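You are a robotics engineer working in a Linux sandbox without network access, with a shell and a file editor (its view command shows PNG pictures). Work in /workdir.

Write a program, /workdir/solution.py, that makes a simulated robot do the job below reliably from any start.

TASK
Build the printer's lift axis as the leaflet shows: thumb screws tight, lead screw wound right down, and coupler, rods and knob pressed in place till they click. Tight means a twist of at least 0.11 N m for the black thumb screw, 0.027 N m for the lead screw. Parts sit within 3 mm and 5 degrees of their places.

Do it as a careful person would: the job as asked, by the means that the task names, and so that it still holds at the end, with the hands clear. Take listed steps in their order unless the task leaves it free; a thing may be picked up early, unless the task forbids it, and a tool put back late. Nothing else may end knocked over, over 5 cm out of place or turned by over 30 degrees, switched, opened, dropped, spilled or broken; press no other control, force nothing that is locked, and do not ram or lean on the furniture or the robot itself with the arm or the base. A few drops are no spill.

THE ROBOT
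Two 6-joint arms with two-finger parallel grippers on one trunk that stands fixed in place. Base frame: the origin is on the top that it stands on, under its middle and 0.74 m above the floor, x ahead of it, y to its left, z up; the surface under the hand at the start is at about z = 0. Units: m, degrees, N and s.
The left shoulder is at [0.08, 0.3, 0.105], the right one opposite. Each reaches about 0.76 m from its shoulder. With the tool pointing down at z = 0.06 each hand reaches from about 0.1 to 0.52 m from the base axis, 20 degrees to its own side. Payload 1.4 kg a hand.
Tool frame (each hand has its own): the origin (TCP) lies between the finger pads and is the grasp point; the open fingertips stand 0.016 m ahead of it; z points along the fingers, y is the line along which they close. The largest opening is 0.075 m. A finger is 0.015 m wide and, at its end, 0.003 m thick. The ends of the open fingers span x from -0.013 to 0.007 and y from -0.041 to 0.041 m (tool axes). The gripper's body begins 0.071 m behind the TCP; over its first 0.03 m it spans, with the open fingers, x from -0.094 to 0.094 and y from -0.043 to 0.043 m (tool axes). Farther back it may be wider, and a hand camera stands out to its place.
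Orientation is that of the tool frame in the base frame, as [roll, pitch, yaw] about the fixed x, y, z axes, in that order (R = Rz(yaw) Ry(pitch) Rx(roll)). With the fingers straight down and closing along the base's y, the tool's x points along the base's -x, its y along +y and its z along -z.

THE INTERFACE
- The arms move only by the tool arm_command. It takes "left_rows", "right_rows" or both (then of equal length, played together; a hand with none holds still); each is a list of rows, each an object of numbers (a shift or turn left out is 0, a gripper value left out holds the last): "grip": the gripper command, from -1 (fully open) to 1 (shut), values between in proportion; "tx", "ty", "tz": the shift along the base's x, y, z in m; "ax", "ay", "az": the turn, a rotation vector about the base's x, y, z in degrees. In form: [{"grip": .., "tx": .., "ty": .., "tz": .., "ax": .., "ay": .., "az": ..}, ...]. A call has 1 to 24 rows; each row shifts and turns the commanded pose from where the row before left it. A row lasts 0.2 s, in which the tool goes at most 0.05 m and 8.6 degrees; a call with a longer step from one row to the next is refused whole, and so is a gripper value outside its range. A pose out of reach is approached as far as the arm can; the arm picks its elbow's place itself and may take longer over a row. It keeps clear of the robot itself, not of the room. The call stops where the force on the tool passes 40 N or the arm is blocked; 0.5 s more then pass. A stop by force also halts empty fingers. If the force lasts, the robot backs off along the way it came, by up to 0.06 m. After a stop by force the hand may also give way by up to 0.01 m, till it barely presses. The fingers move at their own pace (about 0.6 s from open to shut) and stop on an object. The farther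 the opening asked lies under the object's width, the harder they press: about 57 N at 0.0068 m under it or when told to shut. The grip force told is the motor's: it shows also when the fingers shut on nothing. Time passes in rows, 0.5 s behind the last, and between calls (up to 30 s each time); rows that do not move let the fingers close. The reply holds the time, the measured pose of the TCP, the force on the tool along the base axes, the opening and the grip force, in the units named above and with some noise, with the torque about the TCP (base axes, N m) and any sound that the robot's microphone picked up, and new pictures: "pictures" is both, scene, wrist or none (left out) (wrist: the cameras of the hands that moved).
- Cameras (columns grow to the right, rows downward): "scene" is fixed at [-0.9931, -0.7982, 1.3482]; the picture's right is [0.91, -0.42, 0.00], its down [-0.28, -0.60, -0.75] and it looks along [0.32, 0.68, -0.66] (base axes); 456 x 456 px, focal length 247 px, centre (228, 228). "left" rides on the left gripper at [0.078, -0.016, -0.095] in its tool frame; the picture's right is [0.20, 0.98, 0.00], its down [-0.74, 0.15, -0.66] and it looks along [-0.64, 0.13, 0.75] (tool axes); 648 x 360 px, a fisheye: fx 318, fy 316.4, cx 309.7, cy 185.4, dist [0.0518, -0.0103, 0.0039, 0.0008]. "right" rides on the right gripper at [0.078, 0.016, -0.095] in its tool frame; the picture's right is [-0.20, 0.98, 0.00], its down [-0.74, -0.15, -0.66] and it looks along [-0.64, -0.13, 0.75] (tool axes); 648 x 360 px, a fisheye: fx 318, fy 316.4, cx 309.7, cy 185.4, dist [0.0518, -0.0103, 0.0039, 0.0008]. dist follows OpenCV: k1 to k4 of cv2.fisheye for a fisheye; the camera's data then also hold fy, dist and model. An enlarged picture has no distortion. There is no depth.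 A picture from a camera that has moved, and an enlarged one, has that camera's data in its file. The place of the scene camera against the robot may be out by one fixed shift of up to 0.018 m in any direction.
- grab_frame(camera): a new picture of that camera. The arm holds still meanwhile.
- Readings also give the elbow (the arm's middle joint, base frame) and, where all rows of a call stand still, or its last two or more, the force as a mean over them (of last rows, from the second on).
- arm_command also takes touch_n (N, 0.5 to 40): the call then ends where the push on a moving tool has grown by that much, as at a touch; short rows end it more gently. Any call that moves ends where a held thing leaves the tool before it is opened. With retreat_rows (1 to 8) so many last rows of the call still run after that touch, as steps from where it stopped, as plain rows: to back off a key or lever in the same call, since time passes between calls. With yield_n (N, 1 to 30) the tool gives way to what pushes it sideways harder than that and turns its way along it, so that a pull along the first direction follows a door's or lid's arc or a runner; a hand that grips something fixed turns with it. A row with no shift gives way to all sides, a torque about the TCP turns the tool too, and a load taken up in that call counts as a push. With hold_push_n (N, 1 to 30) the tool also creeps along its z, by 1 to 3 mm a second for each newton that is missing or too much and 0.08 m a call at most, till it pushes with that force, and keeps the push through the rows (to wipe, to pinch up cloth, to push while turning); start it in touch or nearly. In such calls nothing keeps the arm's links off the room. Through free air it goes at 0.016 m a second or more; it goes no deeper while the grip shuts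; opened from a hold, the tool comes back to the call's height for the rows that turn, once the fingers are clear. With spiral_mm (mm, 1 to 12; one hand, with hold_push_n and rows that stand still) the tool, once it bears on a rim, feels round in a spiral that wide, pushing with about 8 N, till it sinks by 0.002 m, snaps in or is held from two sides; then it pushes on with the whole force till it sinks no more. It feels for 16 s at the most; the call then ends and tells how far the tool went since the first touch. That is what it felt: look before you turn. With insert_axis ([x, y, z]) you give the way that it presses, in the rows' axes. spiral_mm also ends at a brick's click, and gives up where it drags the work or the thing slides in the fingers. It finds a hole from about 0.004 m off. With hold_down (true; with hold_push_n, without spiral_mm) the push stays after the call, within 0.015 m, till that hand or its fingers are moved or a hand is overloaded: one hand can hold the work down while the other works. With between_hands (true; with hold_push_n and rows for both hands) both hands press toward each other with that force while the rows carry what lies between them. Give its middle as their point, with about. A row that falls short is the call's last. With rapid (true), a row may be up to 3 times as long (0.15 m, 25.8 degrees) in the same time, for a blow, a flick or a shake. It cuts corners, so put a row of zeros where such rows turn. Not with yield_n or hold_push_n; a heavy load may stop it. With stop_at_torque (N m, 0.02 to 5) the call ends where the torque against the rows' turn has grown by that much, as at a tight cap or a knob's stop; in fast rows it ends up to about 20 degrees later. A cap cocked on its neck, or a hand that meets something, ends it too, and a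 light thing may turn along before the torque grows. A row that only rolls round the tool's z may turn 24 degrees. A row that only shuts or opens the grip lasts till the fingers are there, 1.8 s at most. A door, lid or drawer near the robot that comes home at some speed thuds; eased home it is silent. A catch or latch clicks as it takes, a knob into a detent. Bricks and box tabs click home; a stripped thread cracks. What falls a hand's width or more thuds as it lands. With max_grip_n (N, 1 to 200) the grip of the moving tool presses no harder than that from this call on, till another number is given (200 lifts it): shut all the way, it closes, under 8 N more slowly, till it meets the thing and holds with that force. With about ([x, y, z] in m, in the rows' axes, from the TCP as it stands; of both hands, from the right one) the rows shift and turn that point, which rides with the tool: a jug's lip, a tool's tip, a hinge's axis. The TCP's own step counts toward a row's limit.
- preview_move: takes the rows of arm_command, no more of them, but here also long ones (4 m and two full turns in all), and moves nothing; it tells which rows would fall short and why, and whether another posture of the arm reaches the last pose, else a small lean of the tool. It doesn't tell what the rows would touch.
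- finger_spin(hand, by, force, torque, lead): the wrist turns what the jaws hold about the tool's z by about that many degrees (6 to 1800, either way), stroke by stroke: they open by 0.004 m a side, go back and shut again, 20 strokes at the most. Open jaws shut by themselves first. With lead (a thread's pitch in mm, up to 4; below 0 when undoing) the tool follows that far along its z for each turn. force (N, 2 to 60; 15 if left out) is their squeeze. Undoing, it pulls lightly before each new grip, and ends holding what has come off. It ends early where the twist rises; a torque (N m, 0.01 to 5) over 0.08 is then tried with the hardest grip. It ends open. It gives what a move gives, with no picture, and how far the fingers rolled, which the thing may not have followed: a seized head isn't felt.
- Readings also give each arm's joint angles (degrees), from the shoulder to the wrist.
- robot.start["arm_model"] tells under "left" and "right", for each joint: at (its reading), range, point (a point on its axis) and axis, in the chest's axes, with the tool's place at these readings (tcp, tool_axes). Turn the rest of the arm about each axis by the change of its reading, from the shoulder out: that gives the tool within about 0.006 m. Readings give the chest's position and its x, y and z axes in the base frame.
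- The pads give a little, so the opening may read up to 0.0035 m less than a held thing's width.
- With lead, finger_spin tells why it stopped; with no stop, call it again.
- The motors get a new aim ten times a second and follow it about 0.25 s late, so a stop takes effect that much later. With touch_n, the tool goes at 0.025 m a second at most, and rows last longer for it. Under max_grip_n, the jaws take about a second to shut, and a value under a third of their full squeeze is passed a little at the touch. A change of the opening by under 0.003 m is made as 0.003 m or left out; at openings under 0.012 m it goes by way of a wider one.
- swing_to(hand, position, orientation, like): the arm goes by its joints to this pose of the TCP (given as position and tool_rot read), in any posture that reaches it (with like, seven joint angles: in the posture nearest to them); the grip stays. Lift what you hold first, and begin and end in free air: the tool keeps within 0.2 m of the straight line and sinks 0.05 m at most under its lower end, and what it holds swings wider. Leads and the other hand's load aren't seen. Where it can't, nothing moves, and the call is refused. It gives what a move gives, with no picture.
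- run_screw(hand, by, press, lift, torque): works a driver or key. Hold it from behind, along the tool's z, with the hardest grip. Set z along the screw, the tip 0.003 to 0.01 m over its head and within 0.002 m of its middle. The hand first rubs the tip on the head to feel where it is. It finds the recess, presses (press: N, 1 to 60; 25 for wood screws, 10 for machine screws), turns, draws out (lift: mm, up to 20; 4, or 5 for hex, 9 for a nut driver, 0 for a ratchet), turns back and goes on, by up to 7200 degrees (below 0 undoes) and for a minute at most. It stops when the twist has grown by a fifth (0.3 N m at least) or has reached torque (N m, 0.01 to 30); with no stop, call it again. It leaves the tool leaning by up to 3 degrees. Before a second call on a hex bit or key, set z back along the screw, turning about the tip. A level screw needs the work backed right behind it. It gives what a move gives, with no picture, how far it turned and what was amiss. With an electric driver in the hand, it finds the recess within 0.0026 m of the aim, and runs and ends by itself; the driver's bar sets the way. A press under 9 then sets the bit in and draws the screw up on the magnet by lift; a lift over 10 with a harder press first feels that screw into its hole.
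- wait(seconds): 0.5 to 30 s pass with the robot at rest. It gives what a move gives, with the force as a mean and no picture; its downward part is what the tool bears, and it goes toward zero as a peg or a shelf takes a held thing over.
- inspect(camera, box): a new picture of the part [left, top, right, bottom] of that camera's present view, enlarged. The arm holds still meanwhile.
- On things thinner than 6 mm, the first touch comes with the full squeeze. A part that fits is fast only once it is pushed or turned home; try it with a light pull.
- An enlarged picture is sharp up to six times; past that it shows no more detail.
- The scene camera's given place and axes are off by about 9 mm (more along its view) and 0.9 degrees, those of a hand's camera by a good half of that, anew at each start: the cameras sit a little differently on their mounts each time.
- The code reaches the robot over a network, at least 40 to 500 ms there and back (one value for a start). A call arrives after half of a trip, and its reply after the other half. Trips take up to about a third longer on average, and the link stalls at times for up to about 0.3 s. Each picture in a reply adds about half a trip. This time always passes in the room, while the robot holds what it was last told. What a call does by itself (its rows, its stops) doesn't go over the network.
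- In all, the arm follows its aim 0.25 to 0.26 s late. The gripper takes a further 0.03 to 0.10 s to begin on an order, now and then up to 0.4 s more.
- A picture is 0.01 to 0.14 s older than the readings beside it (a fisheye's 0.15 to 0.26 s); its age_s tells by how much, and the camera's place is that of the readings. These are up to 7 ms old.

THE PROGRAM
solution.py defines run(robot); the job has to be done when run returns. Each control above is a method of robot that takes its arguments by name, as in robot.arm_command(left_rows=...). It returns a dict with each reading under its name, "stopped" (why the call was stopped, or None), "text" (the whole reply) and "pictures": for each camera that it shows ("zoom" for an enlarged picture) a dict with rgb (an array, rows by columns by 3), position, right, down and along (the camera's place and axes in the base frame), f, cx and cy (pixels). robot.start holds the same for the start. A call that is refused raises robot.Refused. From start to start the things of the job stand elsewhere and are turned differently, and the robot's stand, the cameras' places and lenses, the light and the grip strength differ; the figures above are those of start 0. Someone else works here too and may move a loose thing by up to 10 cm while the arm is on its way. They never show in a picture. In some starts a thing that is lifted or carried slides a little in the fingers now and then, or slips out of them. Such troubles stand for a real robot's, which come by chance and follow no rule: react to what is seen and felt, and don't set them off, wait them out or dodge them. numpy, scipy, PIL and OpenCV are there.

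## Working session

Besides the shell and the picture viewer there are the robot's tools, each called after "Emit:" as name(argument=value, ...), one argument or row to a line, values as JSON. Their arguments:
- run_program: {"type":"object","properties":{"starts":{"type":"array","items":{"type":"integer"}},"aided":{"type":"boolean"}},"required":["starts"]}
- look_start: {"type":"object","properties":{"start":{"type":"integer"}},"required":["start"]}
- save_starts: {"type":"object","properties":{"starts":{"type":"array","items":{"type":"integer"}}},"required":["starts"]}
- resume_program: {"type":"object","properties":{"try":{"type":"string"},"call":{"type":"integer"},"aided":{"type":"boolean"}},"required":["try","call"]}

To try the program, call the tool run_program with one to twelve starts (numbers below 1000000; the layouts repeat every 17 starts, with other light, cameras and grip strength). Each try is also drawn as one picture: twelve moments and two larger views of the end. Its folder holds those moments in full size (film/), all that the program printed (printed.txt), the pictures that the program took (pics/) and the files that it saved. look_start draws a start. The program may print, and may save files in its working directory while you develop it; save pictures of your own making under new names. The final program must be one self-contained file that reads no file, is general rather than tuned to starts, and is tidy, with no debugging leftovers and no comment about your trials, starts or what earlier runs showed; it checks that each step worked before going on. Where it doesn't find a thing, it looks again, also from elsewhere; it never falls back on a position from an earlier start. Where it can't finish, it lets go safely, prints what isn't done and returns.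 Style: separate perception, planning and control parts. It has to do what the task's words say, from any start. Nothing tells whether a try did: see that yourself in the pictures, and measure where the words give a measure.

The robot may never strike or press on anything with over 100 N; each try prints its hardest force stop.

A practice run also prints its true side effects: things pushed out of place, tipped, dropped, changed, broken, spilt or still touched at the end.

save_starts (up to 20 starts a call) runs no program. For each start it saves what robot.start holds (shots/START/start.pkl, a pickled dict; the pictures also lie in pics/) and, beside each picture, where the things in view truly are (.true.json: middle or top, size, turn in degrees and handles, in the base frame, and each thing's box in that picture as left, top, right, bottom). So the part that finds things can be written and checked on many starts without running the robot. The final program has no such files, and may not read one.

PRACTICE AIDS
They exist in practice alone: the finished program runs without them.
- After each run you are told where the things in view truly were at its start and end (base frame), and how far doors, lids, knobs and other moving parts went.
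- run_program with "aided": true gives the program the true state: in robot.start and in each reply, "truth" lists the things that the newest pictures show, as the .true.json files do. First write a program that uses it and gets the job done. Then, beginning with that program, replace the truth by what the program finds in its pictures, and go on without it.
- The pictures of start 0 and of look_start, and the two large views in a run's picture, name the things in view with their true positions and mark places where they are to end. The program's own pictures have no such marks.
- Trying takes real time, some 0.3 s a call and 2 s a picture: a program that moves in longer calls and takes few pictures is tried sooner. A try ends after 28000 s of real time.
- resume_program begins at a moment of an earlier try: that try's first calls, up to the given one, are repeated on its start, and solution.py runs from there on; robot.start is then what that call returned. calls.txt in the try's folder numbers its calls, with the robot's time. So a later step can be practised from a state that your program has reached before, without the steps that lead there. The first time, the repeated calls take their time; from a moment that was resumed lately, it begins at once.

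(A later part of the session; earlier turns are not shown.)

```bash
cd /workdir/dev/src; cat d_edges.py e_belief.py
```

```text
# ======================================================================================
# Perception
# ======================================================================================

class View:
    """A picture with its lens; points are given in the camera's own axes."""

    def __init__(self, picture, table_tint):
        self.rgb = np.ascontiguousarray(picture['rgb'])
        self.height, self.width = self.rgb.shape[:2]
        self.focal = np.array([picture['f'], picture.get('fy', picture['f'])], float)
        self.centre = np.array([picture['cx'], picture['cy']], float) - 0.5
        self.dist = picture.get('dist') if picture.get('model') == 'fisheye' else None
        self.table_tint = table_tint
        self.smooth = cv2.GaussianBlur(self.rgb.astype(np.float32), (0, 0), 0.8)

    def bend(self, angle):
        k, a2 = self.dist, angle * angle
        return angle * (1 + a2 * (k[0] + a2 * (k[1] + a2 * (k[2] + a2 * k[3]))))

    def project(self, points):
        points = np.asarray(points, float)
        if self.dist is None:
            return self.centre + self.focal * points[..., :2] / np.maximum(points[..., 2:], 1e-4)
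        r = np.maximum(np.linalg.norm(points[..., :2], axis=-1, keepdims=True), 1e-9)
        return self.centre + self.focal * points[..., :2] / r * self.bend(np.arctan2(r, points[..., 2:]))

    def rays(self, pixels):
        xy = (np.asarray(pixels, float) - self.centre) / self.focal
        if self.dist is None:
            return unit(np.concatenate([xy, np.ones_like(xy[..., :1])], -1))
        r = np.maximum(np.linalg.norm(xy, axis=-1, keepdims=True), 1e-9)
        angle = r.copy()
        for _ in range(6):
            angle = angle * r / self.bend(angle)
        return np.concatenate([xy / r * np.sin(angle), np.cos(angle)], -1)

    def holds(self, pixels, border=3):
        return ((pixels >= border) & (pixels < np.array([self.width, self.height]) - 1 - border)).all(-1)

    def sample(self, pixels):
        pixels = pixels.astype(np.float32)
        return cv2.remap(self.smooth, pixels[..., 0], pixels[..., 1], cv2.INTER_LINEAR,
                         borderMode=cv2.BORDER_REPLICATE)

    def tones(self, rgb):
        """Redness and blueness against the table's wood, and the logarithm of brightness."""
        return tones_of(rgb) - np.r_[self.table_tint, 0.0]


def tones_of(rgb):
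    log = np.log(np.asarray(rgb, np.float32) + 4)
    return np.stack([log[..., 0] - log[..., 1], log[..., 2] - log[..., 1], log.mean(-1)], -1)


def step(value, width):
    return 0.5 + 0.5 * np.tanh(value / width)


def likeness(colour, tones):
    """How well the tones suit a material, from 0 to 1."""
    red, blue = tones[..., 0], tones[..., 1]
    if colour == 'teal':
        return step(-0.42 - red, 0.12) * step(0.72 - blue, 0.1)
    if colour in ('orange', 'red'):
        return step(red - 0.36, 0.12)
    if colour == 'blue':
        return step(blue - 0.62, 0.15)
    if colour == 'gold':
        return step(-0.25 - blue, 0.12) * step(0.4 - red, 0.1)
    if colour in ('dark', 'white', 'alloy'):
        return step(red + 0.42, 0.1) * step(0.25 - red, 0.1) * step(blue + 0.2, 0.1) * step(0.7 - blue, 0.1)
    return np.ones(red.shape, np.float32)


VIVID = ('teal', 'orange', 'red', 'blue', 'gold')


class Outline:
    """Samples on a model's visible edges, with the material on either side of each."""

    def __init__(self, points, tangents, before, after, weight):
        self.points, self.tangents, self.weight = points, tangents, weight
        self.before, self.after = before, after

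    def select(self, keep):
        return Outline(self.points[keep], self.tangents[keep], self.before[keep],
                       self.after[keep], self.weight[keep])


def trace(bodies, rays):
    """Distance, material and face normal that each ray from the camera meets first."""
    depth, normal = np.full(len(rays), np.inf), np.zeros((len(rays), 3))
    material = np.full(len(rays), '', dtype='U8')
    for solids, T in bodies:
        eye, local = inverse(T)[:3, 3], rays @ T[:3, :3]
        for solid in solids:
            t, face = solid.cast(eye, local)
            near = t < depth
            if near.any():
                depth[near], material[near] = t[near], solid.colour
                normal[near] = solid.normals[face[near]] @ T[:3, :3].T
                if solid.holes:
                    flat = np.flatnonzero(near & (face >= len(solid.normals) - 2))
                    material[flat[solid.in_hole(eye + t[flat, None] * local[flat], face[flat])]] = 'hole'
    return depth, material, normal


def visible_outline(solids, T, spacing, others=(), screens=()):
    """The edges of a part at T. Others are known bodies; nothing in front of screens counts."""
    eye = inverse(T)[:3, 3]
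    points, tangents = [], []
    for solid in solids:
        p, t = solid.edges(eye, spacing)
        distance = np.linalg.norm(p - eye, axis=1)
        seen = np.ones(len(p), bool)
        for other in solids:
            if other is not solid:
                seen &= other.cast(eye, unit(p - eye))[0] > distance - 0.9 * MM
        points.append(p[seen])
        tangents.append(t[seen])
    points, tangents = np.vstack(points), np.vstack(tangents)
    P = apply(T, points)
    distance = np.linalg.norm(P, axis=1)
    across = unit(np.cross(P, tangents @ T[:3, :3].T)) * 0.7 * MM
    seen = np.ones(len(P), bool)
    for side in (-1, 1):
        rays = unit(P + side * across)
        seen &= trace(others, rays)[0] > distance - 3 * MM
        seen &= trace(screens, unit(P + 2 * side * across))[0] > distance + 4 * MM
    _, before, n0 = trace([(solids, T), *others], unit(P - across))
    _, after, n1 = trace([(solids, T), *others], unit(P + across))
    crease = before == after
    seen &= ~(crease & (((n0 * n1).sum(1) > 0.8) | (before == '') | (before == 'hole')))
    weight = np.where(crease, 0.35, np.where((before == 'hole') | (after == 'hole'), 0.5, 1.0))
    return Outline(points, tangents, before, after, weight).select(seen)


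def edge_scores(view, outline, pixels, normals, reach):
    """For each sample, how much each place along its normal looks like its edge."""
    pitch = max(1.0, reach / 24)
    offsets = np.arange(-int(reach / pitch) - 3, int(reach / pitch) + 4) * pitch
    lines = pixels[:, None] + offsets[:, None] * normals[:, None]
    along = normals[:, None, ::-1] * [-2.0, 2.0]
    rgb = (view.sample(lines) + view.sample(lines + along) + view.sample(lines - along)) / 3
    log = np.log(rgb + 25)
    slope = np.sqrt(((log[:, 4:-2] - log[:, 2:-4]) ** 2).mean(-1))
    tones = view.tones(rgb)
    before, after = tones[:, :-6], tones[:, 6:]
    gate = np.ones(slope.shape, np.float32)
    for own, other, inner, outer in ((outline.before, outline.after, before, after),
                                     (outline.after, outline.before, after, before)):
        for colour in set(own) - {'', 'hole'}:
            rows = own == colour
            gate[rows] *= 0.04 + 0.96 * likeness(colour, inner[rows])
            rows = rows & (other != colour) & (other != 'hole')
            contrast = inner[rows] - outer[rows]
            if colour in VIVID:
                gate[rows] *= 1 - 0.9 * likeness(colour, outer[rows])
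            elif colour == 'dark':
                plain = ~np.isin(other[rows], VIVID)[:, None]
                gate[rows] *= np.where(plain, 0.03 + 0.97 * step(-0.1 - contrast[..., 2], 0.1), 1)
            elif colour in ('white', 'alloy'):
                bare = (other[rows] == '')[:, None]
                gate[rows] *= np.where(bare, 0.25 + 0.75 * step(contrast[..., 1] - 0.03, 0.04), 1)
    peak = np.zeros(slope.shape, bool)
    peak[:, 1:-1] = (slope[:, 1:-1] >= slope[:, :-2]) & (slope[:, 1:-1] > slope[:, 2:])
    bend = np.ones_like(slope)
    bend[:, 1:-1] = np.maximum(2 * slope[:, 1:-1] - slope[:, :-2] - slope[:, 2:], 1e-6)
    places = np.tile(offsets[3:-3], (len(slope), 1))
    places[:, 1:-1] += pitch * np.clip((slope[:, 2:] - slope[:, :-2]) / (2 * bend[:, 1:-1]), -0.5, 0.5)
    score = peak * gate * slope ** 2 / (slope ** 2 + 0.06 ** 2) * np.minimum(1, 0.5 + 2 * slope)
    return places, score * view.holds(lines[:, 3:-3], 1), pitch


def edge_motion(view, outline, T):
    """Pixels and normals of the samples, and how a twist of the part moves them along these."""
    P = apply(T, outline.points)
    pixels = view.project(P)
    gradient = np.stack([(view.project(P + 1e-5 * e) - pixels) / 1e-5 for e in np.eye(3)], -1)
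    across = unit(np.cross(P, outline.tangents @ T[:3, :3].T))
    direction = np.einsum('nij,nj->ni', gradient, outline.tangents @ T[:3, :3].T)
    normals = unit(direction[:, ::-1] * [-1, 1])
    normals *= np.sign(np.einsum('ni,nij,nj->n', normals, gradient, across))[:, None]
    g = np.einsum('ni,nij->nj', normals, gradient) @ T[:3, :3]
    usable = view.holds(pixels) & (P[:, 2] > 0.02) & (np.linalg.norm(direction, axis=1) * P[:, 2] > 0.15 * view.focal[0])
    return pixels, normals, np.c_[g, np.cross(outline.points, g)], usable


class Fit:
    """A part's pose in the camera, the information on its twist, and the share of edges found."""

    def __init__(self, pose, information, support, samples):
        self.pose, self.information, self.support, self.samples = pose, information, support, samples


def fit_edges(view, outline_at, guess, covariance, search=True):
    """Moves a model from its guessed pose until its edges lie on those of the picture."""
    T, rng = guess, np.random.default_rng(0)
    prior = np.linalg.inv(covariance)
    failed = Fit(guess, np.zeros((6, 6)), 0.0, 0)
    reach = None
    for _ in range(6):
        outline = outline_at(T)
        pixels, normals, J, usable = edge_motion(view, outline, T)
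        if usable.sum() < 12:
            return failed
        outline, pixels, normals, J = outline.select(usable), pixels[usable], normals[usable], J[usable]
        scale = view.focal[0] / norm(apply(T, outline.points.mean(0)))
        fine = max(0.6, 0.2 * MM * scale)
        first = reach is None
        if first:
            reach = float(np.clip(2.5 * np.sqrt(((J @ covariance) * J).sum(1)).mean(), 5 * fine, 150))
        last = not first and reach <= 5 * fine
        places, score, pitch = edge_scores(view, outline, pixels, normals, reach)
        offset = to_twist(inverse(guess) @ T)
        blur = max(fine, reach / 10)
        starts = [np.zeros(6)]
        if search and first:
            starts += best_twists(places, score, pitch, outline.weight, J, covariance, blur, rng)
        results = [settle(places, score, outline.weight, J, prior, offset, d,
                          (2 * blur, blur, blur, max(fine, blur / 2)), fine) for d in starts]
        d, _, information, support = max(results, key=lambda r: r[1])
        T = T @ from_twist(d)
        if last:
            break
        reach = max(5 * fine, reach / 3)
    return Fit(T, information, support, len(J))


def best_twists(places, score, pitch, weight, J, covariance, blur, rng):
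    """The most promising of many random twists."""
    width = 2 * int(1.2 * blur / pitch) + 1
    field = cv2.blur(cv2.dilate(score.astype(np.float32), np.ones((1, width))), (width, 1))
    field[:, [0, -1]] = 0
    rows = np.arange(len(J))[::max(1, len(J) // 150)]
    draws = rng.standard_normal((3000, 6))
    twists = draws @ np.linalg.cholesky(covariance).T
    columns = np.clip(np.rint(twists @ J[rows].T / pitch).astype(int) + score.shape[1] // 2, 0, score.shape[1] - 1)
    merit = field[rows, columns] @ weight[rows] / weight[rows].sum() - 0.002 * (draws ** 2).sum(1)
    return list(twists[np.argsort(-merit)[:8]])


def settle(places, score, weight, J, prior, offset, d, widths, fine):
    """Alternates between choosing an edge for each sample and solving for the twist."""
    rows = np.arange(len(J))
    share = min(1.0, 14 / weight.sum())
    for width in (*widths, widths[-1]):
        pull = score * np.exp(-0.5 * ((places - (J @ d)[:, None]) / width) ** 2)
        best = pull.argmax(1)
        strength = pull[rows, best]
        w = weight * strength / (strength + 0.15) * share / (0.6 * fine) ** 2
        information = J.T @ (J * w[:, None])
        d = np.linalg.solve(information + prior, J.T @ (w * places[rows, best]) - prior @ offset)
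    merit = strength @ weight / weight.sum() - 0.002 * (d + offset) @ prior @ (d + offset)
    hit = (score * (np.abs(places - (J @ d)[:, None]) < 2 * fine)).max(1) > 0.12
    return d, merit, information, float(hit @ weight / weight.sum())


class Belief:
    """A Kalman filter over the arms' errors and the poses of the cameras and parts.

    Each frame rides on a parent: the base, a hand or another part. An arm's stand is a little
    off its place, and a joint's true angle is its reading plus an offset, a sag under weight,
    its play, and a rest that changes with posture.
    """

    JOINT_ERRORS = np.array([[1.5, 0.6, 0.6, 3.5, 3.5, 3.5], [0.0, 0.04, 0.06, 0.3, 0.4, 0.3],
                             [0.06, 0.03, 0.03, 0.05, 0.06, 0.06], [0.06, 0.04, 0.04, 0.07, 0.08, 0.1]])
    USUAL_ERRORS = np.array([np.zeros(6), [0.0, 0.06, 0.06, 0.45, 0.6, 0.2],
                             [-0.13, -0.02, -0.01, -0.02, -0.03, -0.05], np.zeros(6)])

    def __init__(self):
        self.covariance = np.zeros((0, 0))
        self.slots, self.parent, self.local = {}, {}, {}
        self.errors, self.reading, self.play, self.load = {}, {}, {}, {}
        for hand in HANDS:
            self.allot(hand, np.diag(self.JOINT_ERRORS.ravel() ** 2))
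            self.errors[hand] = self.USUAL_ERRORS.copy()
            self.put(hand + ' stand', 'base', shift(*shoulder(hand)) @ turn(Y, -0.7), spread([16, 6, 6], [0.6, 0.7, 0.1]))
            self.play[hand], self.load[hand] = np.zeros(6), 0.0

    def allot(self, name, covariance):
        if name not in self.slots:
            size = len(self.covariance)
            self.slots[name] = slice(size, size + len(covariance))
            self.covariance = np.pad(self.covariance, (0, len(covariance)))
        slot = self.slots[name]
        self.covariance[slot, :] = self.covariance[:, slot] = 0
        self.covariance[slot, slot] = covariance

    def put(self, name, parent, pose, covariance):
        self.allot(name, covariance)
        self.parent[name], self.local[name] = parent, pose

    def loosen(self, name, covariance):
        self.covariance[self.slots[name], self.slots[name]] += covariance

    def note_joints(self, hand, q, play=None):
        change = q - self.reading.get(hand, q)
        self.reading[hand] = q
        self.play[hand] = played(self.play[hand], change) if play is None else play
        kept = np.exp(-max(0.0, norm(change) - 0.2) / 60)
        rest = slice(self.slots[hand].stop - 6, self.slots[hand].stop)
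        self.errors[hand][3] *= kept
        self.covariance[rest, :] *= kept
        self.covariance[:, rest] *= kept
        self.covariance[rest, rest] += (1 - kept ** 2) * np.diag(self.JOINT_ERRORS[3] ** 2)

    def factors(self, hand, q, play):
        ones = np.ones(np.shape(q))
        return np.stack([ones, gravity_torques(chain(hand, q), self.load[hand]), ones * play, ones], -2)

    def true_joints(self, hand):
        q = self.reading[hand]
        return q + (self.factors(hand, q, self.play[hand]) * self.errors[hand]).sum(-2)

    def readings_for(self, hand, q, play=0.0):
        """What the joints read when they truly stand at q."""
        near = q - self.errors[hand][0]
        return q - (self.factors(hand, near, play) * self.errors[hand]).sum(-2)

    def camera_then(self, hand, q, play):
        """Where a hand's camera stood at earlier readings, by all that is known now."""
        true = q + (self.factors(hand, q, play) * self.errors[hand])[:3].sum(0)
        return self.frames(hand, true)[6] @ self.local[camera_of(hand)], self.frames(hand, true)

    def stand(self, hand):
        """Carries the arm from its drawn place to its true one."""
        return self.local[hand + ' stand'] @ shift(*-shoulder(hand))

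    def frames(self, hand, q):
        return self.stand(hand) @ chain(hand, q)

    def solve(self, hand, poses):
        return solve_joints(hand, inverse(self.stand(hand)) @ poses)

    def locate(self, name):
        """A frame's pose in the base frame, and how the filter's state moves it."""
        if name == 'base':
            return np.eye(4), np.zeros((6, len(self.covariance)))
        if name in HANDS:
            frames, J = self.frames(name, self.true_joints(name)), self.locate(name + ' stand')[1]
            factors = np.radians(self.factors(name, self.reading[name], self.play[name]))
            J[:, self.slots[name]] = np.hstack([joint_twists(frames) * f for f in factors])
            return frames[6], J
        T, J = self.locate(self.parent[name])
        T = T @ self.local[name]
        J[:, self.slots[name]] += adjoint(T)
        return T, J

    def pose(self, name):
        if name == 'base':
            return np.eye(4)
        if name in HANDS:
            return self.frames(name, self.true_joints(name))[6]
        return self.pose(self.parent[name]) @ self.local[name]

    def relative(self, a, b):
        """The pose of b in a, with its Jacobian and covariance as a twist in b's axes."""
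        (Ta, Ja), (Tb, Jb) = self.locate(a), self.locate(b)
        J = adjoint(inverse(Tb)) @ (Jb - Ja)
        return inverse(Ta) @ Tb, J, J @ self.covariance @ J.T

    def reframe(self, name, change):
        """Moves a frame by a known change in its own axes."""
        self.local[name], slot, carry = self.local[name] @ change, self.slots[name], adjoint(inverse(change))
        self.covariance[slot, :] = carry @ self.covariance[slot, :]
        self.covariance[:, slot] = self.covariance[:, slot] @ carry.T

    def forget(self, name):
        self.parent.pop(name, None)
        self.local.pop(name, None)

    def parts(self):
        return [name for name in self.local if kind_of(name) in SHAPES]

    def hang(self, name, parent):
        """From now on the frame rides on another parent."""
        self.local[name], J, _ = self.relative(parent, name)
        self.parent[name] = parent
        change = np.eye(len(self.covariance))
        change[self.slots[name]] = J
        self.covariance = change @ self.covariance @ change.T

    def absorb(self, J, prior, twist, information):
        """Takes in a relative pose that evidence has moved by twist from a prior of that spread."""
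        cross = self.covariance @ J.T
        step = cross @ np.linalg.solve(prior, twist)
        self.covariance -= cross @ np.linalg.solve(np.eye(6) + information @ prior, information) @ cross.T
        self.covariance = (self.covariance + self.covariance.T) / 2
        for name, slot in self.slots.items():
            if name in HANDS:
                self.errors[name] = self.errors[name] + step[slot].reshape(4, 6)
            elif name in self.local:
                self.local[name] = self.local[name] @ from_twist(step[slot])

    def constrain(self, a, b, pose, information):
        """Takes in that b stands at this pose in a."""
        T, J, prior = self.relative(a, b)
        prior = prior + spread(0.01, 0.01)
        gain = prior @ np.linalg.solve(np.eye(6) + information @ prior, information)
        self.absorb(J, prior, gain @ to_twist(inverse(T) @ pose), information)


def played(play, change):
    """Where the links lie within their play, from -1 to 1, after the motors turn by change."""
    return np.clip(play + np.sign(change) * np.maximum(np.abs(change) - 0.05, 0) / 0.15, -1, 1)
```

```bash
cd /workdir/dev/src; cat f_eyes.py g_plan.py g_tgrasp.py
```

```text
def picture_pose(picture):
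    axes = np.array([picture['right'], picture['down'], picture['along']], float).T
    return frame(Rotation.from_matrix(axes).as_matrix(), picture['position'])


def table_tint(rgb):
    """The tones of the table's wood under a camera's colour cast."""
    tones = tones_of(cv2.blur(rgb, (5, 5)))[::4, ::4].reshape(-1, 3)
    wood = (tones[:, 0] > 0.05) & (tones[:, 0] < 0.45) & (tones[:, 1] < -0.25) & (tones[:, 1] > -0.8) & (tones[:, 2] > 3.8)
    return np.median(tones[wood, :2], 0) if wood.sum() > 50 else np.array([0.22, -0.45])


# A finger's silhouette as its camera sees it: ends (x, y from the pad, z) in mm, side, samples.
FINGER_EDGES = [((4.9, 3.12, 15.1), (4.9, 7.54, -9.3), 1, 18), ((4.9, 7.54, -9.3), (4.9, 23.6, -47.7), 1, 26),
                ((4.9, 23.6, -47.7), (4.9, 23.4, -56.0), 1, 4), ((3.9, 0, 16.6), (-7.1, 0, 16.6), -1, 8),
                ((-7.1, 0, 16.6), (-36.4, 1.7, -14.4), -1, 22), ((-36.4, 1.7, -14.4), (-57.5, 3.0, -39.4), -1, 12)]


def finger_outline(opening, T):
    points, tangents, inside_first = [], [], []
    for side in (1, -1):
        for *ends, outward, count in FINGER_EDGES:
            a, b = ((np.array(end) * MM + [0, opening / 2, 0]) * [1, side, 1] for end in ends)
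            p, t = along_line(a, b, norm(b - a) / count)
            across = np.cross(apply(T, p), t @ T[:3, :3].T) @ T[:3, :3]
            points.append(p)
            tangents.append(t)
            inside_first.append(across[:, 1] * side * outward > 0)
    first = np.concatenate(inside_first)
    return Outline(np.vstack(points), np.vstack(tangents), np.where(first, 'dark', ''),
                   np.where(first, '', 'dark'), np.ones(len(first)))


class Eyes:
    """Takes pictures with the hands' cameras and measures things in them."""

    def __init__(self, link, belief):
        self.link, self.belief = link, belief
        self.tint, self.lens = {}, {}
        for hand in HANDS:
            picture = link.robot.start['pictures'][hand]
            self.tint[hand] = table_tint(picture['rgb'])
            self.lens[hand] = View(picture, self.tint[hand])
            mount = inverse(link.read_pose(hand)) @ picture_pose(picture)
            belief.put(camera_of(hand), hand, mount, spread(4, 0.45))
            belief.constrain('base', hand, link.read_pose(hand), np.linalg.inv(spread(9, 90)))

    def wide(self, hand):
        return View(self.link.picture(hand), self.tint[hand])

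    def close(self, hand, points):
        """An enlarged picture that holds these points of the camera's frame, or None."""
        lens = self.lens[hand]
        pixels = lens.project(points)
        low, high = pixels.min(0) - 4, pixels.max(0) + 4
        grow = np.maximum(0, np.maximum(54, 0.7 * (high - low).max()) - (high - low)) / 2
        low, high = np.maximum(low - grow, 0), np.minimum(high + grow, [lens.width, lens.height])
        if (high - low).min() < 20 or (points[:, 2] < 0.02).all():
            return None
        return View(self.link.picture(hand, [int(v) for v in (*low, *high)]), self.tint[hand])

    def surroundings(self, hand, name):
        """The other parts near a part, and the fingers, in a camera's frame."""
        to_camera = inverse(self.belief.pose(camera_of(hand)))
        centre = apply(to_camera @ self.belief.pose(name), middle_of(name))
        reach = norm(np.subtract(*bounds(shape_of(name)))) / 2
        others = []
        for other in self.belief.parts():
            if other != name:
                T = to_camera @ self.belief.pose(other)
                at = apply(T, middle_of(other))
                apart = norm(at - unit(centre) * np.clip(at @ unit(centre), 0, norm(centre) + 0.1))
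                if apart < reach + norm(np.subtract(*bounds(shape_of(other)))) / 2:
                    others.append((shape_of(other), T))
        return others, [(finger_bodies(self.link.opening(h)), to_camera @ self.belief.pose(h)) for h in HANDS]

    def outliner(self, hand, name):
        solids, around = shape_of(name), self.surroundings(hand, name)
        spacing = np.clip(norm(np.subtract(*bounds(solids))) / 45, 0.001, 0.0035)
        return lambda T: visible_outline(solids, T, spacing, *around)

    def fit(self, hand, name, view, outline_at, least_support):
        guess, J, prior = self.belief.relative(camera_of(hand), name)
        prior = 1.004 * prior + spread(0.08, 0.06)
        fit = fit_edges(view, outline_at, guess, prior)
        twist = to_twist(inverse(guess) @ fit.pose)
        surprise = float(np.sqrt(twist @ np.linalg.solve(prior, twist)))
        good = fit.support >= least_support and surprise < 7
        TRACE('fit', hand=hand, name=name, view=view, outline_at=outline_at, guess=guess, prior=prior, fit=fit, surprise=surprise, good=good)
        if good:
            cap = np.linalg.solve(np.eye(6) + fit.information @ (0.004 * prior), fit.information)
            self.belief.absorb(J, prior, twist, cap)
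        return good

    def framed(self, hand, names):
        """An enlarged picture of the place where these parts should be."""
        points = []
        for name in names:
            T, _, covariance = self.belief.relative(camera_of(hand), name)
            margin = min(0.03, 0.003 + 2 * np.sqrt(np.trace(covariance[:3, :3]) / 2))
            corners = corners_of(shape_of(name))
            points.append(apply(T, corners + margin * np.sign(corners - middle_of(name))))
        return self.close(hand, np.vstack(points))

    def measure(self, hand, *names, view=None, least_support=0.45):
        """Looks at parts where they should be; true if all were there."""
        view = view or self.framed(hand, names)
        return view is not None and all([self.fit(hand, name, view, self.outliner(hand, name), least_support)
                                         for name in names])

    def identify(self, hand, name, least_support=0.55):
        """Finds how a part lies on the table, where the belief holds only the spot under its heart."""
        spot, _, covariance = self.belief.relative(camera_of(hand), name)
        reach = np.linalg.norm(corners_of(shape_of(name)) - heart_of(name), axis=1).max()
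        box = np.array(list(itertools.product((-1, 1), (-1, 1), (0, 1)))) * [reach + 0.008, reach + 0.008, bounds(shape_of(name))[1][2]]
        view = self.close(hand, apply(spot, box))
        if view is None:
            return False
        outline_at, trials = self.outliner(hand, name), []
        for rest in resting_poses(name):
            lying = 45 < lean_of(rest) < 135
            count = 12 // (symmetry_of(name) or 1) if lying or symmetry_of(name) else 1
            doubt = spread(0.1, [0.1, 0.1, 13 if count > 1 else 0.1])
            for yaw in 30 * np.arange(count):
                change = turn(Z, yaw) @ rest
                carry = adjoint(inverse(change))
                fit = fit_edges(view, outline_at, spot @ change, carry @ (covariance + doubt) @ carry.T + spread(0.1, [0.1, 2 * lying + 0.1, 0.1]))
                turned = yaw + np.degrees(to_twist(change @ inverse(spot @ change) @ fit.pose @ inverse(change))[5])
                trials.append((fit.support * fit.samples / (fit.samples + 15), turn(Z, turned) @ rest, doubt, lying))
        TRACE('identify', name=name, merits=np.array([t[0] for t in trials]).round(2).tolist())
        _, change, doubt, lying = max(trials, key=lambda trial: trial[0])
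        self.belief.loosen(name, doubt / 9)
        self.belief.reframe(name, change)
        self.belief.loosen(name, spread(0.1, [0.1, 2 * lying + 0.1, 0.1]))
        return self.measure(hand, name, view=view, least_support=least_support)

    def spot_foot(self, hand, view):
        """Finds the foot among the teal patches of a wide picture, before the arm's errors are known."""
        teal = likeness('teal', view.tones(cv2.blur(view.smooth, (3, 3)))) > 0.5
        _, _, stats, centres = cv2.connectedComponentsWithStats(teal.astype(np.uint8))
        camera = self.belief.pose(camera_of(hand))
        rays = view.rays(centres[1:]) @ camera[:3, :3].T
        distances = (camera[2, 3] - 0.02) / np.maximum(-rays[:, 2], 1e-3)
        areas = stats[1:, 4] * (distances / view.focal[0]) ** 2 * (rays[:, 2] < -0.5)
        for i in np.argsort(-areas)[:2]:
            if 0.003 < areas[i] < 0.02:
                place = camera[:3, 3] + distances[i] * rays[i]
                self.belief.put('foot', 'base', shift(*place[:2]), spread([80, 80, 0.1], 0.05))
                across = np.zeros((6, 6))
                across[:3, :3] = (np.eye(3) - np.outer(rays[i], rays[i])) / 0.005 ** 2
                self.belief.constrain(camera_of(hand), 'foot', self.belief.relative(camera_of(hand), 'foot')[0], across)
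                if self.identify(hand, 'foot', 0.62):
                    return True
                self.belief.forget('foot')
        return False

    def measure_fingers(self, hand):
        opening = self.link.opening(hand)
        T = inverse(self.belief.local[camera_of(hand)])
        view = self.close(hand, apply(T, finger_outline(opening, T).points * [1, 1.15, 1] + [0, 0, 0.006]))
        return self.fit(hand, hand, view, lambda T: finger_outline(opening, T), 0.5)


# ======================================================================================
# Planning
# ======================================================================================

class Block:
    """A box or an upright cylinder (in its own frame) that the arms keep clear of."""

    def __init__(self, pose, half, is_round=False):
        self.pose, self.half, self.is_round = pose, np.array(half, float), is_round
        self.extent = np.abs(pose[:3, :3]) @ self.half

    def distance(self, points):
        over = np.abs((points - self.pose[:3, 3]) @ self.pose[:3, :3])
        if self.is_round:
            over = np.c_[np.hypot(over[:, 0], over[:, 1]) - self.half[0], over[:, 2] - self.half[2]]
        else:
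            over -= self.half
        return np.sqrt((np.maximum(over, 0) ** 2).sum(1)) + np.minimum(over.max(1), 0)


def blocks_of(name, pose):
    found = []
    for solid in shape_of(name):
        low, high = bounds([solid])
        found.append(Block(pose @ shift(*(low + high) / 2), (high - low) / 2, solid.circle is not None))
    return found


TRUNK = [Block(shift(0, 0, 0.25), (0.042, 0.042, 0.25), True),
         *(Block(shift(*shoulder(hand)), (0.055, 0.055, 0.06), True) for hand in HANDS)]
WIDE_BERTH = 0.03


def gaps(centres, radii, blocks):
    """How far each ball is from the table and the blocks, up to a wide berth."""
    points, radius = centres.reshape(-1, 3), np.broadcast_to(radii, centres.shape[:-1]).ravel()
    gap = np.minimum(points[:, 2] - radius, WIDE_BERTH)
    if len(points):
        reach = radius + WIDE_BERTH
        low, high = (points - reach[:, None]).T.copy(), (points + reach[:, None]).T.copy()
        least, most = low.min(1), high.max(1)
        for block in blocks:
            a, b = block.pose[:3, 3] - block.extent, block.pose[:3, 3] + block.extent
            if (b > least).all() and (a < most).all():
                near = np.flatnonzero((low[2] < b[2]) & (low[0] < b[0]) & (high[0] > a[0])
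                                      & (low[1] < b[1]) & (high[1] > a[1]))
                gap[near] = np.minimum(gap[near], block.distance(points[near]) - radius[near])
    return gap.reshape(centres.shape[:-1])


class Space:
    """The room as one arm meets it, with its fingers at some opening and perhaps a part in them."""

    def __init__(self, belief, hand, blocks, opening, other_opening, cargo=None):
        self.belief, self.hand, self.blocks = belief, hand, blocks + TRUNK
        self.fingers = finger_balls(opening)
        self.on_tool = np.vstack([self.fingers, hand_balls(hand)] + ([] if cargo is None else [cargo]))
        other = OTHER[hand]
        self.other = None if other_opening is None else arm_balls(
            belief.frames(other, belief.true_joints(other)), np.vstack([finger_balls(other_opening)[-26:], finger_balls(other_opening)[:20:3], hand_balls(other)]))

    def slack(self, q):
        """Degrees left to the nearest joint limit; negative beyond it."""
        reading = q - self.belief.errors[self.hand][0]
        return np.nan_to_num(np.minimum(reading - LOWEST, HIGHEST - reading).min(-1), nan=-90.0)

    def clearance(self, q):
        """The least gap between the arm and anything else, for each posture. The body needs more."""
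        q = np.atleast_2d(q)
        centres, radii = arm_balls(self.belief.frames(self.hand, q), self.on_tool)
        count = len(self.on_tool)
        moving = np.r_[:count, count + 4:len(radii)]
        gap = gaps(centres[:, moving], radii[moving], self.blocks).min(1)
        coarse = np.r_[:len(self.fingers):5, len(self.fingers):count]
        own = np.r_[count + 1:count + 5]
        apart = np.linalg.norm(centres[:, coarse, None] - centres[:, None, own], axis=-1)
        gap = np.minimum(gap, (apart - radii[coarse, None] - radii[own]).min((1, 2)) - 0.01)
        if self.other is not None:
            mine = np.r_[coarse, count + 3:len(radii)]
            apart = cdist(centres[:, mine].reshape(-1, 3), self.other[0]) - self.other[1]
            gap = np.minimum(gap, (apart.min(1).reshape(len(q), -1) - radii[mine]).min(1) - 0.02)
        return gap

    def postures(self, poses, least_slack=2.0):
        """Joint angles and clearance for tool poses; the clearance is -1 out of reach."""
        q = self.belief.solve(self.hand, poses)
        gap = np.full(q.shape[:-1], -1.0)
        reachable = self.slack(q) >= least_slack
        if reachable.any():
            chosen = q[reachable]
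            gap[reachable] = np.concatenate([self.clearance(chosen[i:i + 400]) for i in range(0, len(chosen), 400)])
        return q, gap

    def route(self, start, goal, berth=0.018):
        """Postures that lead from start to goal in straight legs of the joints, or None."""
        rng = np.random.default_rng(0)
        ends = self.clearance(np.array([start, goal]))
        nodes = np.array([start, goal])
        blocked, free = set(), set()
        for count in (0, 30, 90, 200):
            nodes = np.vstack([nodes, self.stepping_stones(start, goal, count, berth, rng)])
            length = cdist(nodes * JOINT_SWEEP, nodes * JOINT_SWEEP) + 0.03
            for a, b in blocked:
                length[a, b] = length[b, a] = 0
            for _ in range(150):
                before = dijkstra(length, indices=1, return_predecessors=True)[1]
                if before[0] < 0:
                    break
                way = [0]
                while way[-1] != 1:
                    way.append(before[way[-1]])
                for a, b in zip(way, way[1:]):
                    if (a, b) not in free:
                        needs = [min(berth, ends[n] - 0.002) if n < 2 else berth for n in (a, b)]
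                        if not self.passable(nodes[a], nodes[b], needs, berth):
                            blocked.add((a, b))
                            length[a, b] = length[b, a] = 0
                            break
                        free.add((a, b))
                else:
                    return nodes[way[1:]]
        return None

    def passable(self, a, b, needs, berth):
        length = norm((b - a) * JOINT_SWEEP)
        share = np.linspace(0, 1, 3 + int(length / 0.012))
        needed = np.minimum(berth, np.minimum(needs[0] + 0.15 * length * share, needs[1] + 0.15 * length * (1 - share)))
        return bool((self.clearance(a + np.outer(share, b - a)) >= needed).all())

    def stepping_stones(self, start, goal, count, berth, rng):
        if not count:
            return np.zeros((0, 6))
        share = np.clip(rng.uniform(-0.4, 1.4, (count, 1)), 0, 1)
        lifted = rng.uniform([-25, -50, -40, -45, -20, -25], [25, 5, 25, 20, 20, 25], (count, 6))
        q = start + share * (goal - start) + lifted * rng.uniform(0.2, 1.2, (count, 1))
        ends = self.belief.frames(self.hand, np.array([start, goal]))[:, 6]
        above = [moved(T, rise * Z) for T in ends for rise in (0.03, 0.06, 0.1)] if count < 50 else ends
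        q = np.vstack([q, self.belief.solve(self.hand, np.array(above))])
        q = q[self.slack(q) > 2]
        return q[self.clearance(q) >= berth] if len(q) else q


JOINT_SWEEP = np.radians([0.35, 0.4, 0.38, 0.27, 0.2, 0.14])


def viewing_poses(mount, target, distances, elevations, azimuths, offsets=(14.0,), rolls=(0.0,)):
    """Tool poses whose camera sees the target from these places, so many degrees past the fingertips."""
    d, elevation, azimuth, offset, roll = (g.ravel() for g in np.meshgrid(distances, elevations, azimuths, offsets, rolls))
    sight = Rotation.from_euler('ZYX', np.c_[azimuth, elevation, roll], degrees=True)
    axis = sight * Rotation.from_euler('Y', -offset[:, None], degrees=True)
    camera = np.tile(np.eye(4), (len(d), 1, 1))
    camera[:, :3, :3] = axis.as_matrix() @ np.c_[Y, Z, X]
    camera[:, :3, 3] = target - d[:, None] * sight.apply(X)
    return camera @ inverse(mount)


class Hold:
    """How a part is taken: its width, the heights of the pinch (best first), its order of symmetry
    (0 for round) and the tilts of the hand from its axis; sizes in mm."""

    def __init__(self, width, heights, symmetry, tilts, weight=0.2):
        self.width, self.heights, self.symmetry = width * MM, np.array(heights) * MM, symmetry
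        self.tilts, self.weight = tilts, weight

    def spins(self):
        count = self.symmetry or 24
        return np.array([turn(Z, 360 * k / count) for k in range(count)])

    def grasps(self):
        """Tool poses in the part's frame, each with a cost."""
        return [(shift(z=height) @ turn(Y, -tilt) @ DOWN @ shift(*-PINCH), 0.25 * rank + (tilt / 30) ** 2)
                for rank, height in enumerate(self.heights) for tilt in self.tilts]


TILTS = (0, 10, -10, 20, -20, 30, -30, 38)
HOLDS = {
    'motor': Hold(42, (30, 32.5), 4, TILTS, weight=2.7),
    'strap': Hold(34, (8.6, 9.4), 2, TILTS),
    'screw': Hold(17, (27,), 0, (*TILTS, 50, 53, 56, -50, -53, -56)),
    'coupler': Hold(19, (15, 18), 0, (*TILTS, 50, 53, 56, -50, -53, -56)),
    'rod': Hold(10, (108, 116, 100, 125, 135), 0, (0, 10, 20, 25, 30, 35, 40), weight=1.0),
    'sleeve': Hold(20, (40, 30, 20, 12), 0, (0, 10, 20, 30, 40)),
    'carriage': Hold(34, (9.2, 10), 2, TILTS, weight=0.5),
    'bushing': Hold(21, (20.5,), 0, (0, 10, 20, 30, 40)),
    'lead screw': Hold(8, (105, 115, 95), 0, (0, 10, 20, 25, 30, 35, 40), weight=0.5),
    'top block': Hold(34, (9.5, 11), 2, TILTS, weight=0.5),
    'knob': Hold(26, (9.5, 11), 0, (0, 10, 20, 30, 38)),
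}
BACK_OFF = 0.045


def station_costs(space, poses, rises, least_gap=0.0008, bare=None):
    """For tool poses at which a part is taken or left: how poor each is; inf where it can't be done.

    The open hand must be able to back off, and the hand with the part to stand so much higher."""
    stops = [(space, poses), (space, poses @ shift(z=-0.015)), (space, poses @ shift(z=-BACK_OFF))]
    stops += [(bare or space, moved(poses, rise * Z)) for rise in rises]
    cost, alive = np.zeros(len(poses)), np.arange(len(poses))
    for where, stop in stops:
        q, gap = where.postures(stop[alive], 1.5)
        good = gap >= least_gap
        alive, q, gap = alive[good], q[good], gap[good]
        cost[alive] += 0.6 * np.exp(-gap / 0.003) + 0.5 * np.exp(-where.slack(q) / 4) + 0.1 * (q[:, 4] / 40) ** 2
    result = np.full(len(poses), np.inf)
    result[alive] = cost[alive]
    return result
```

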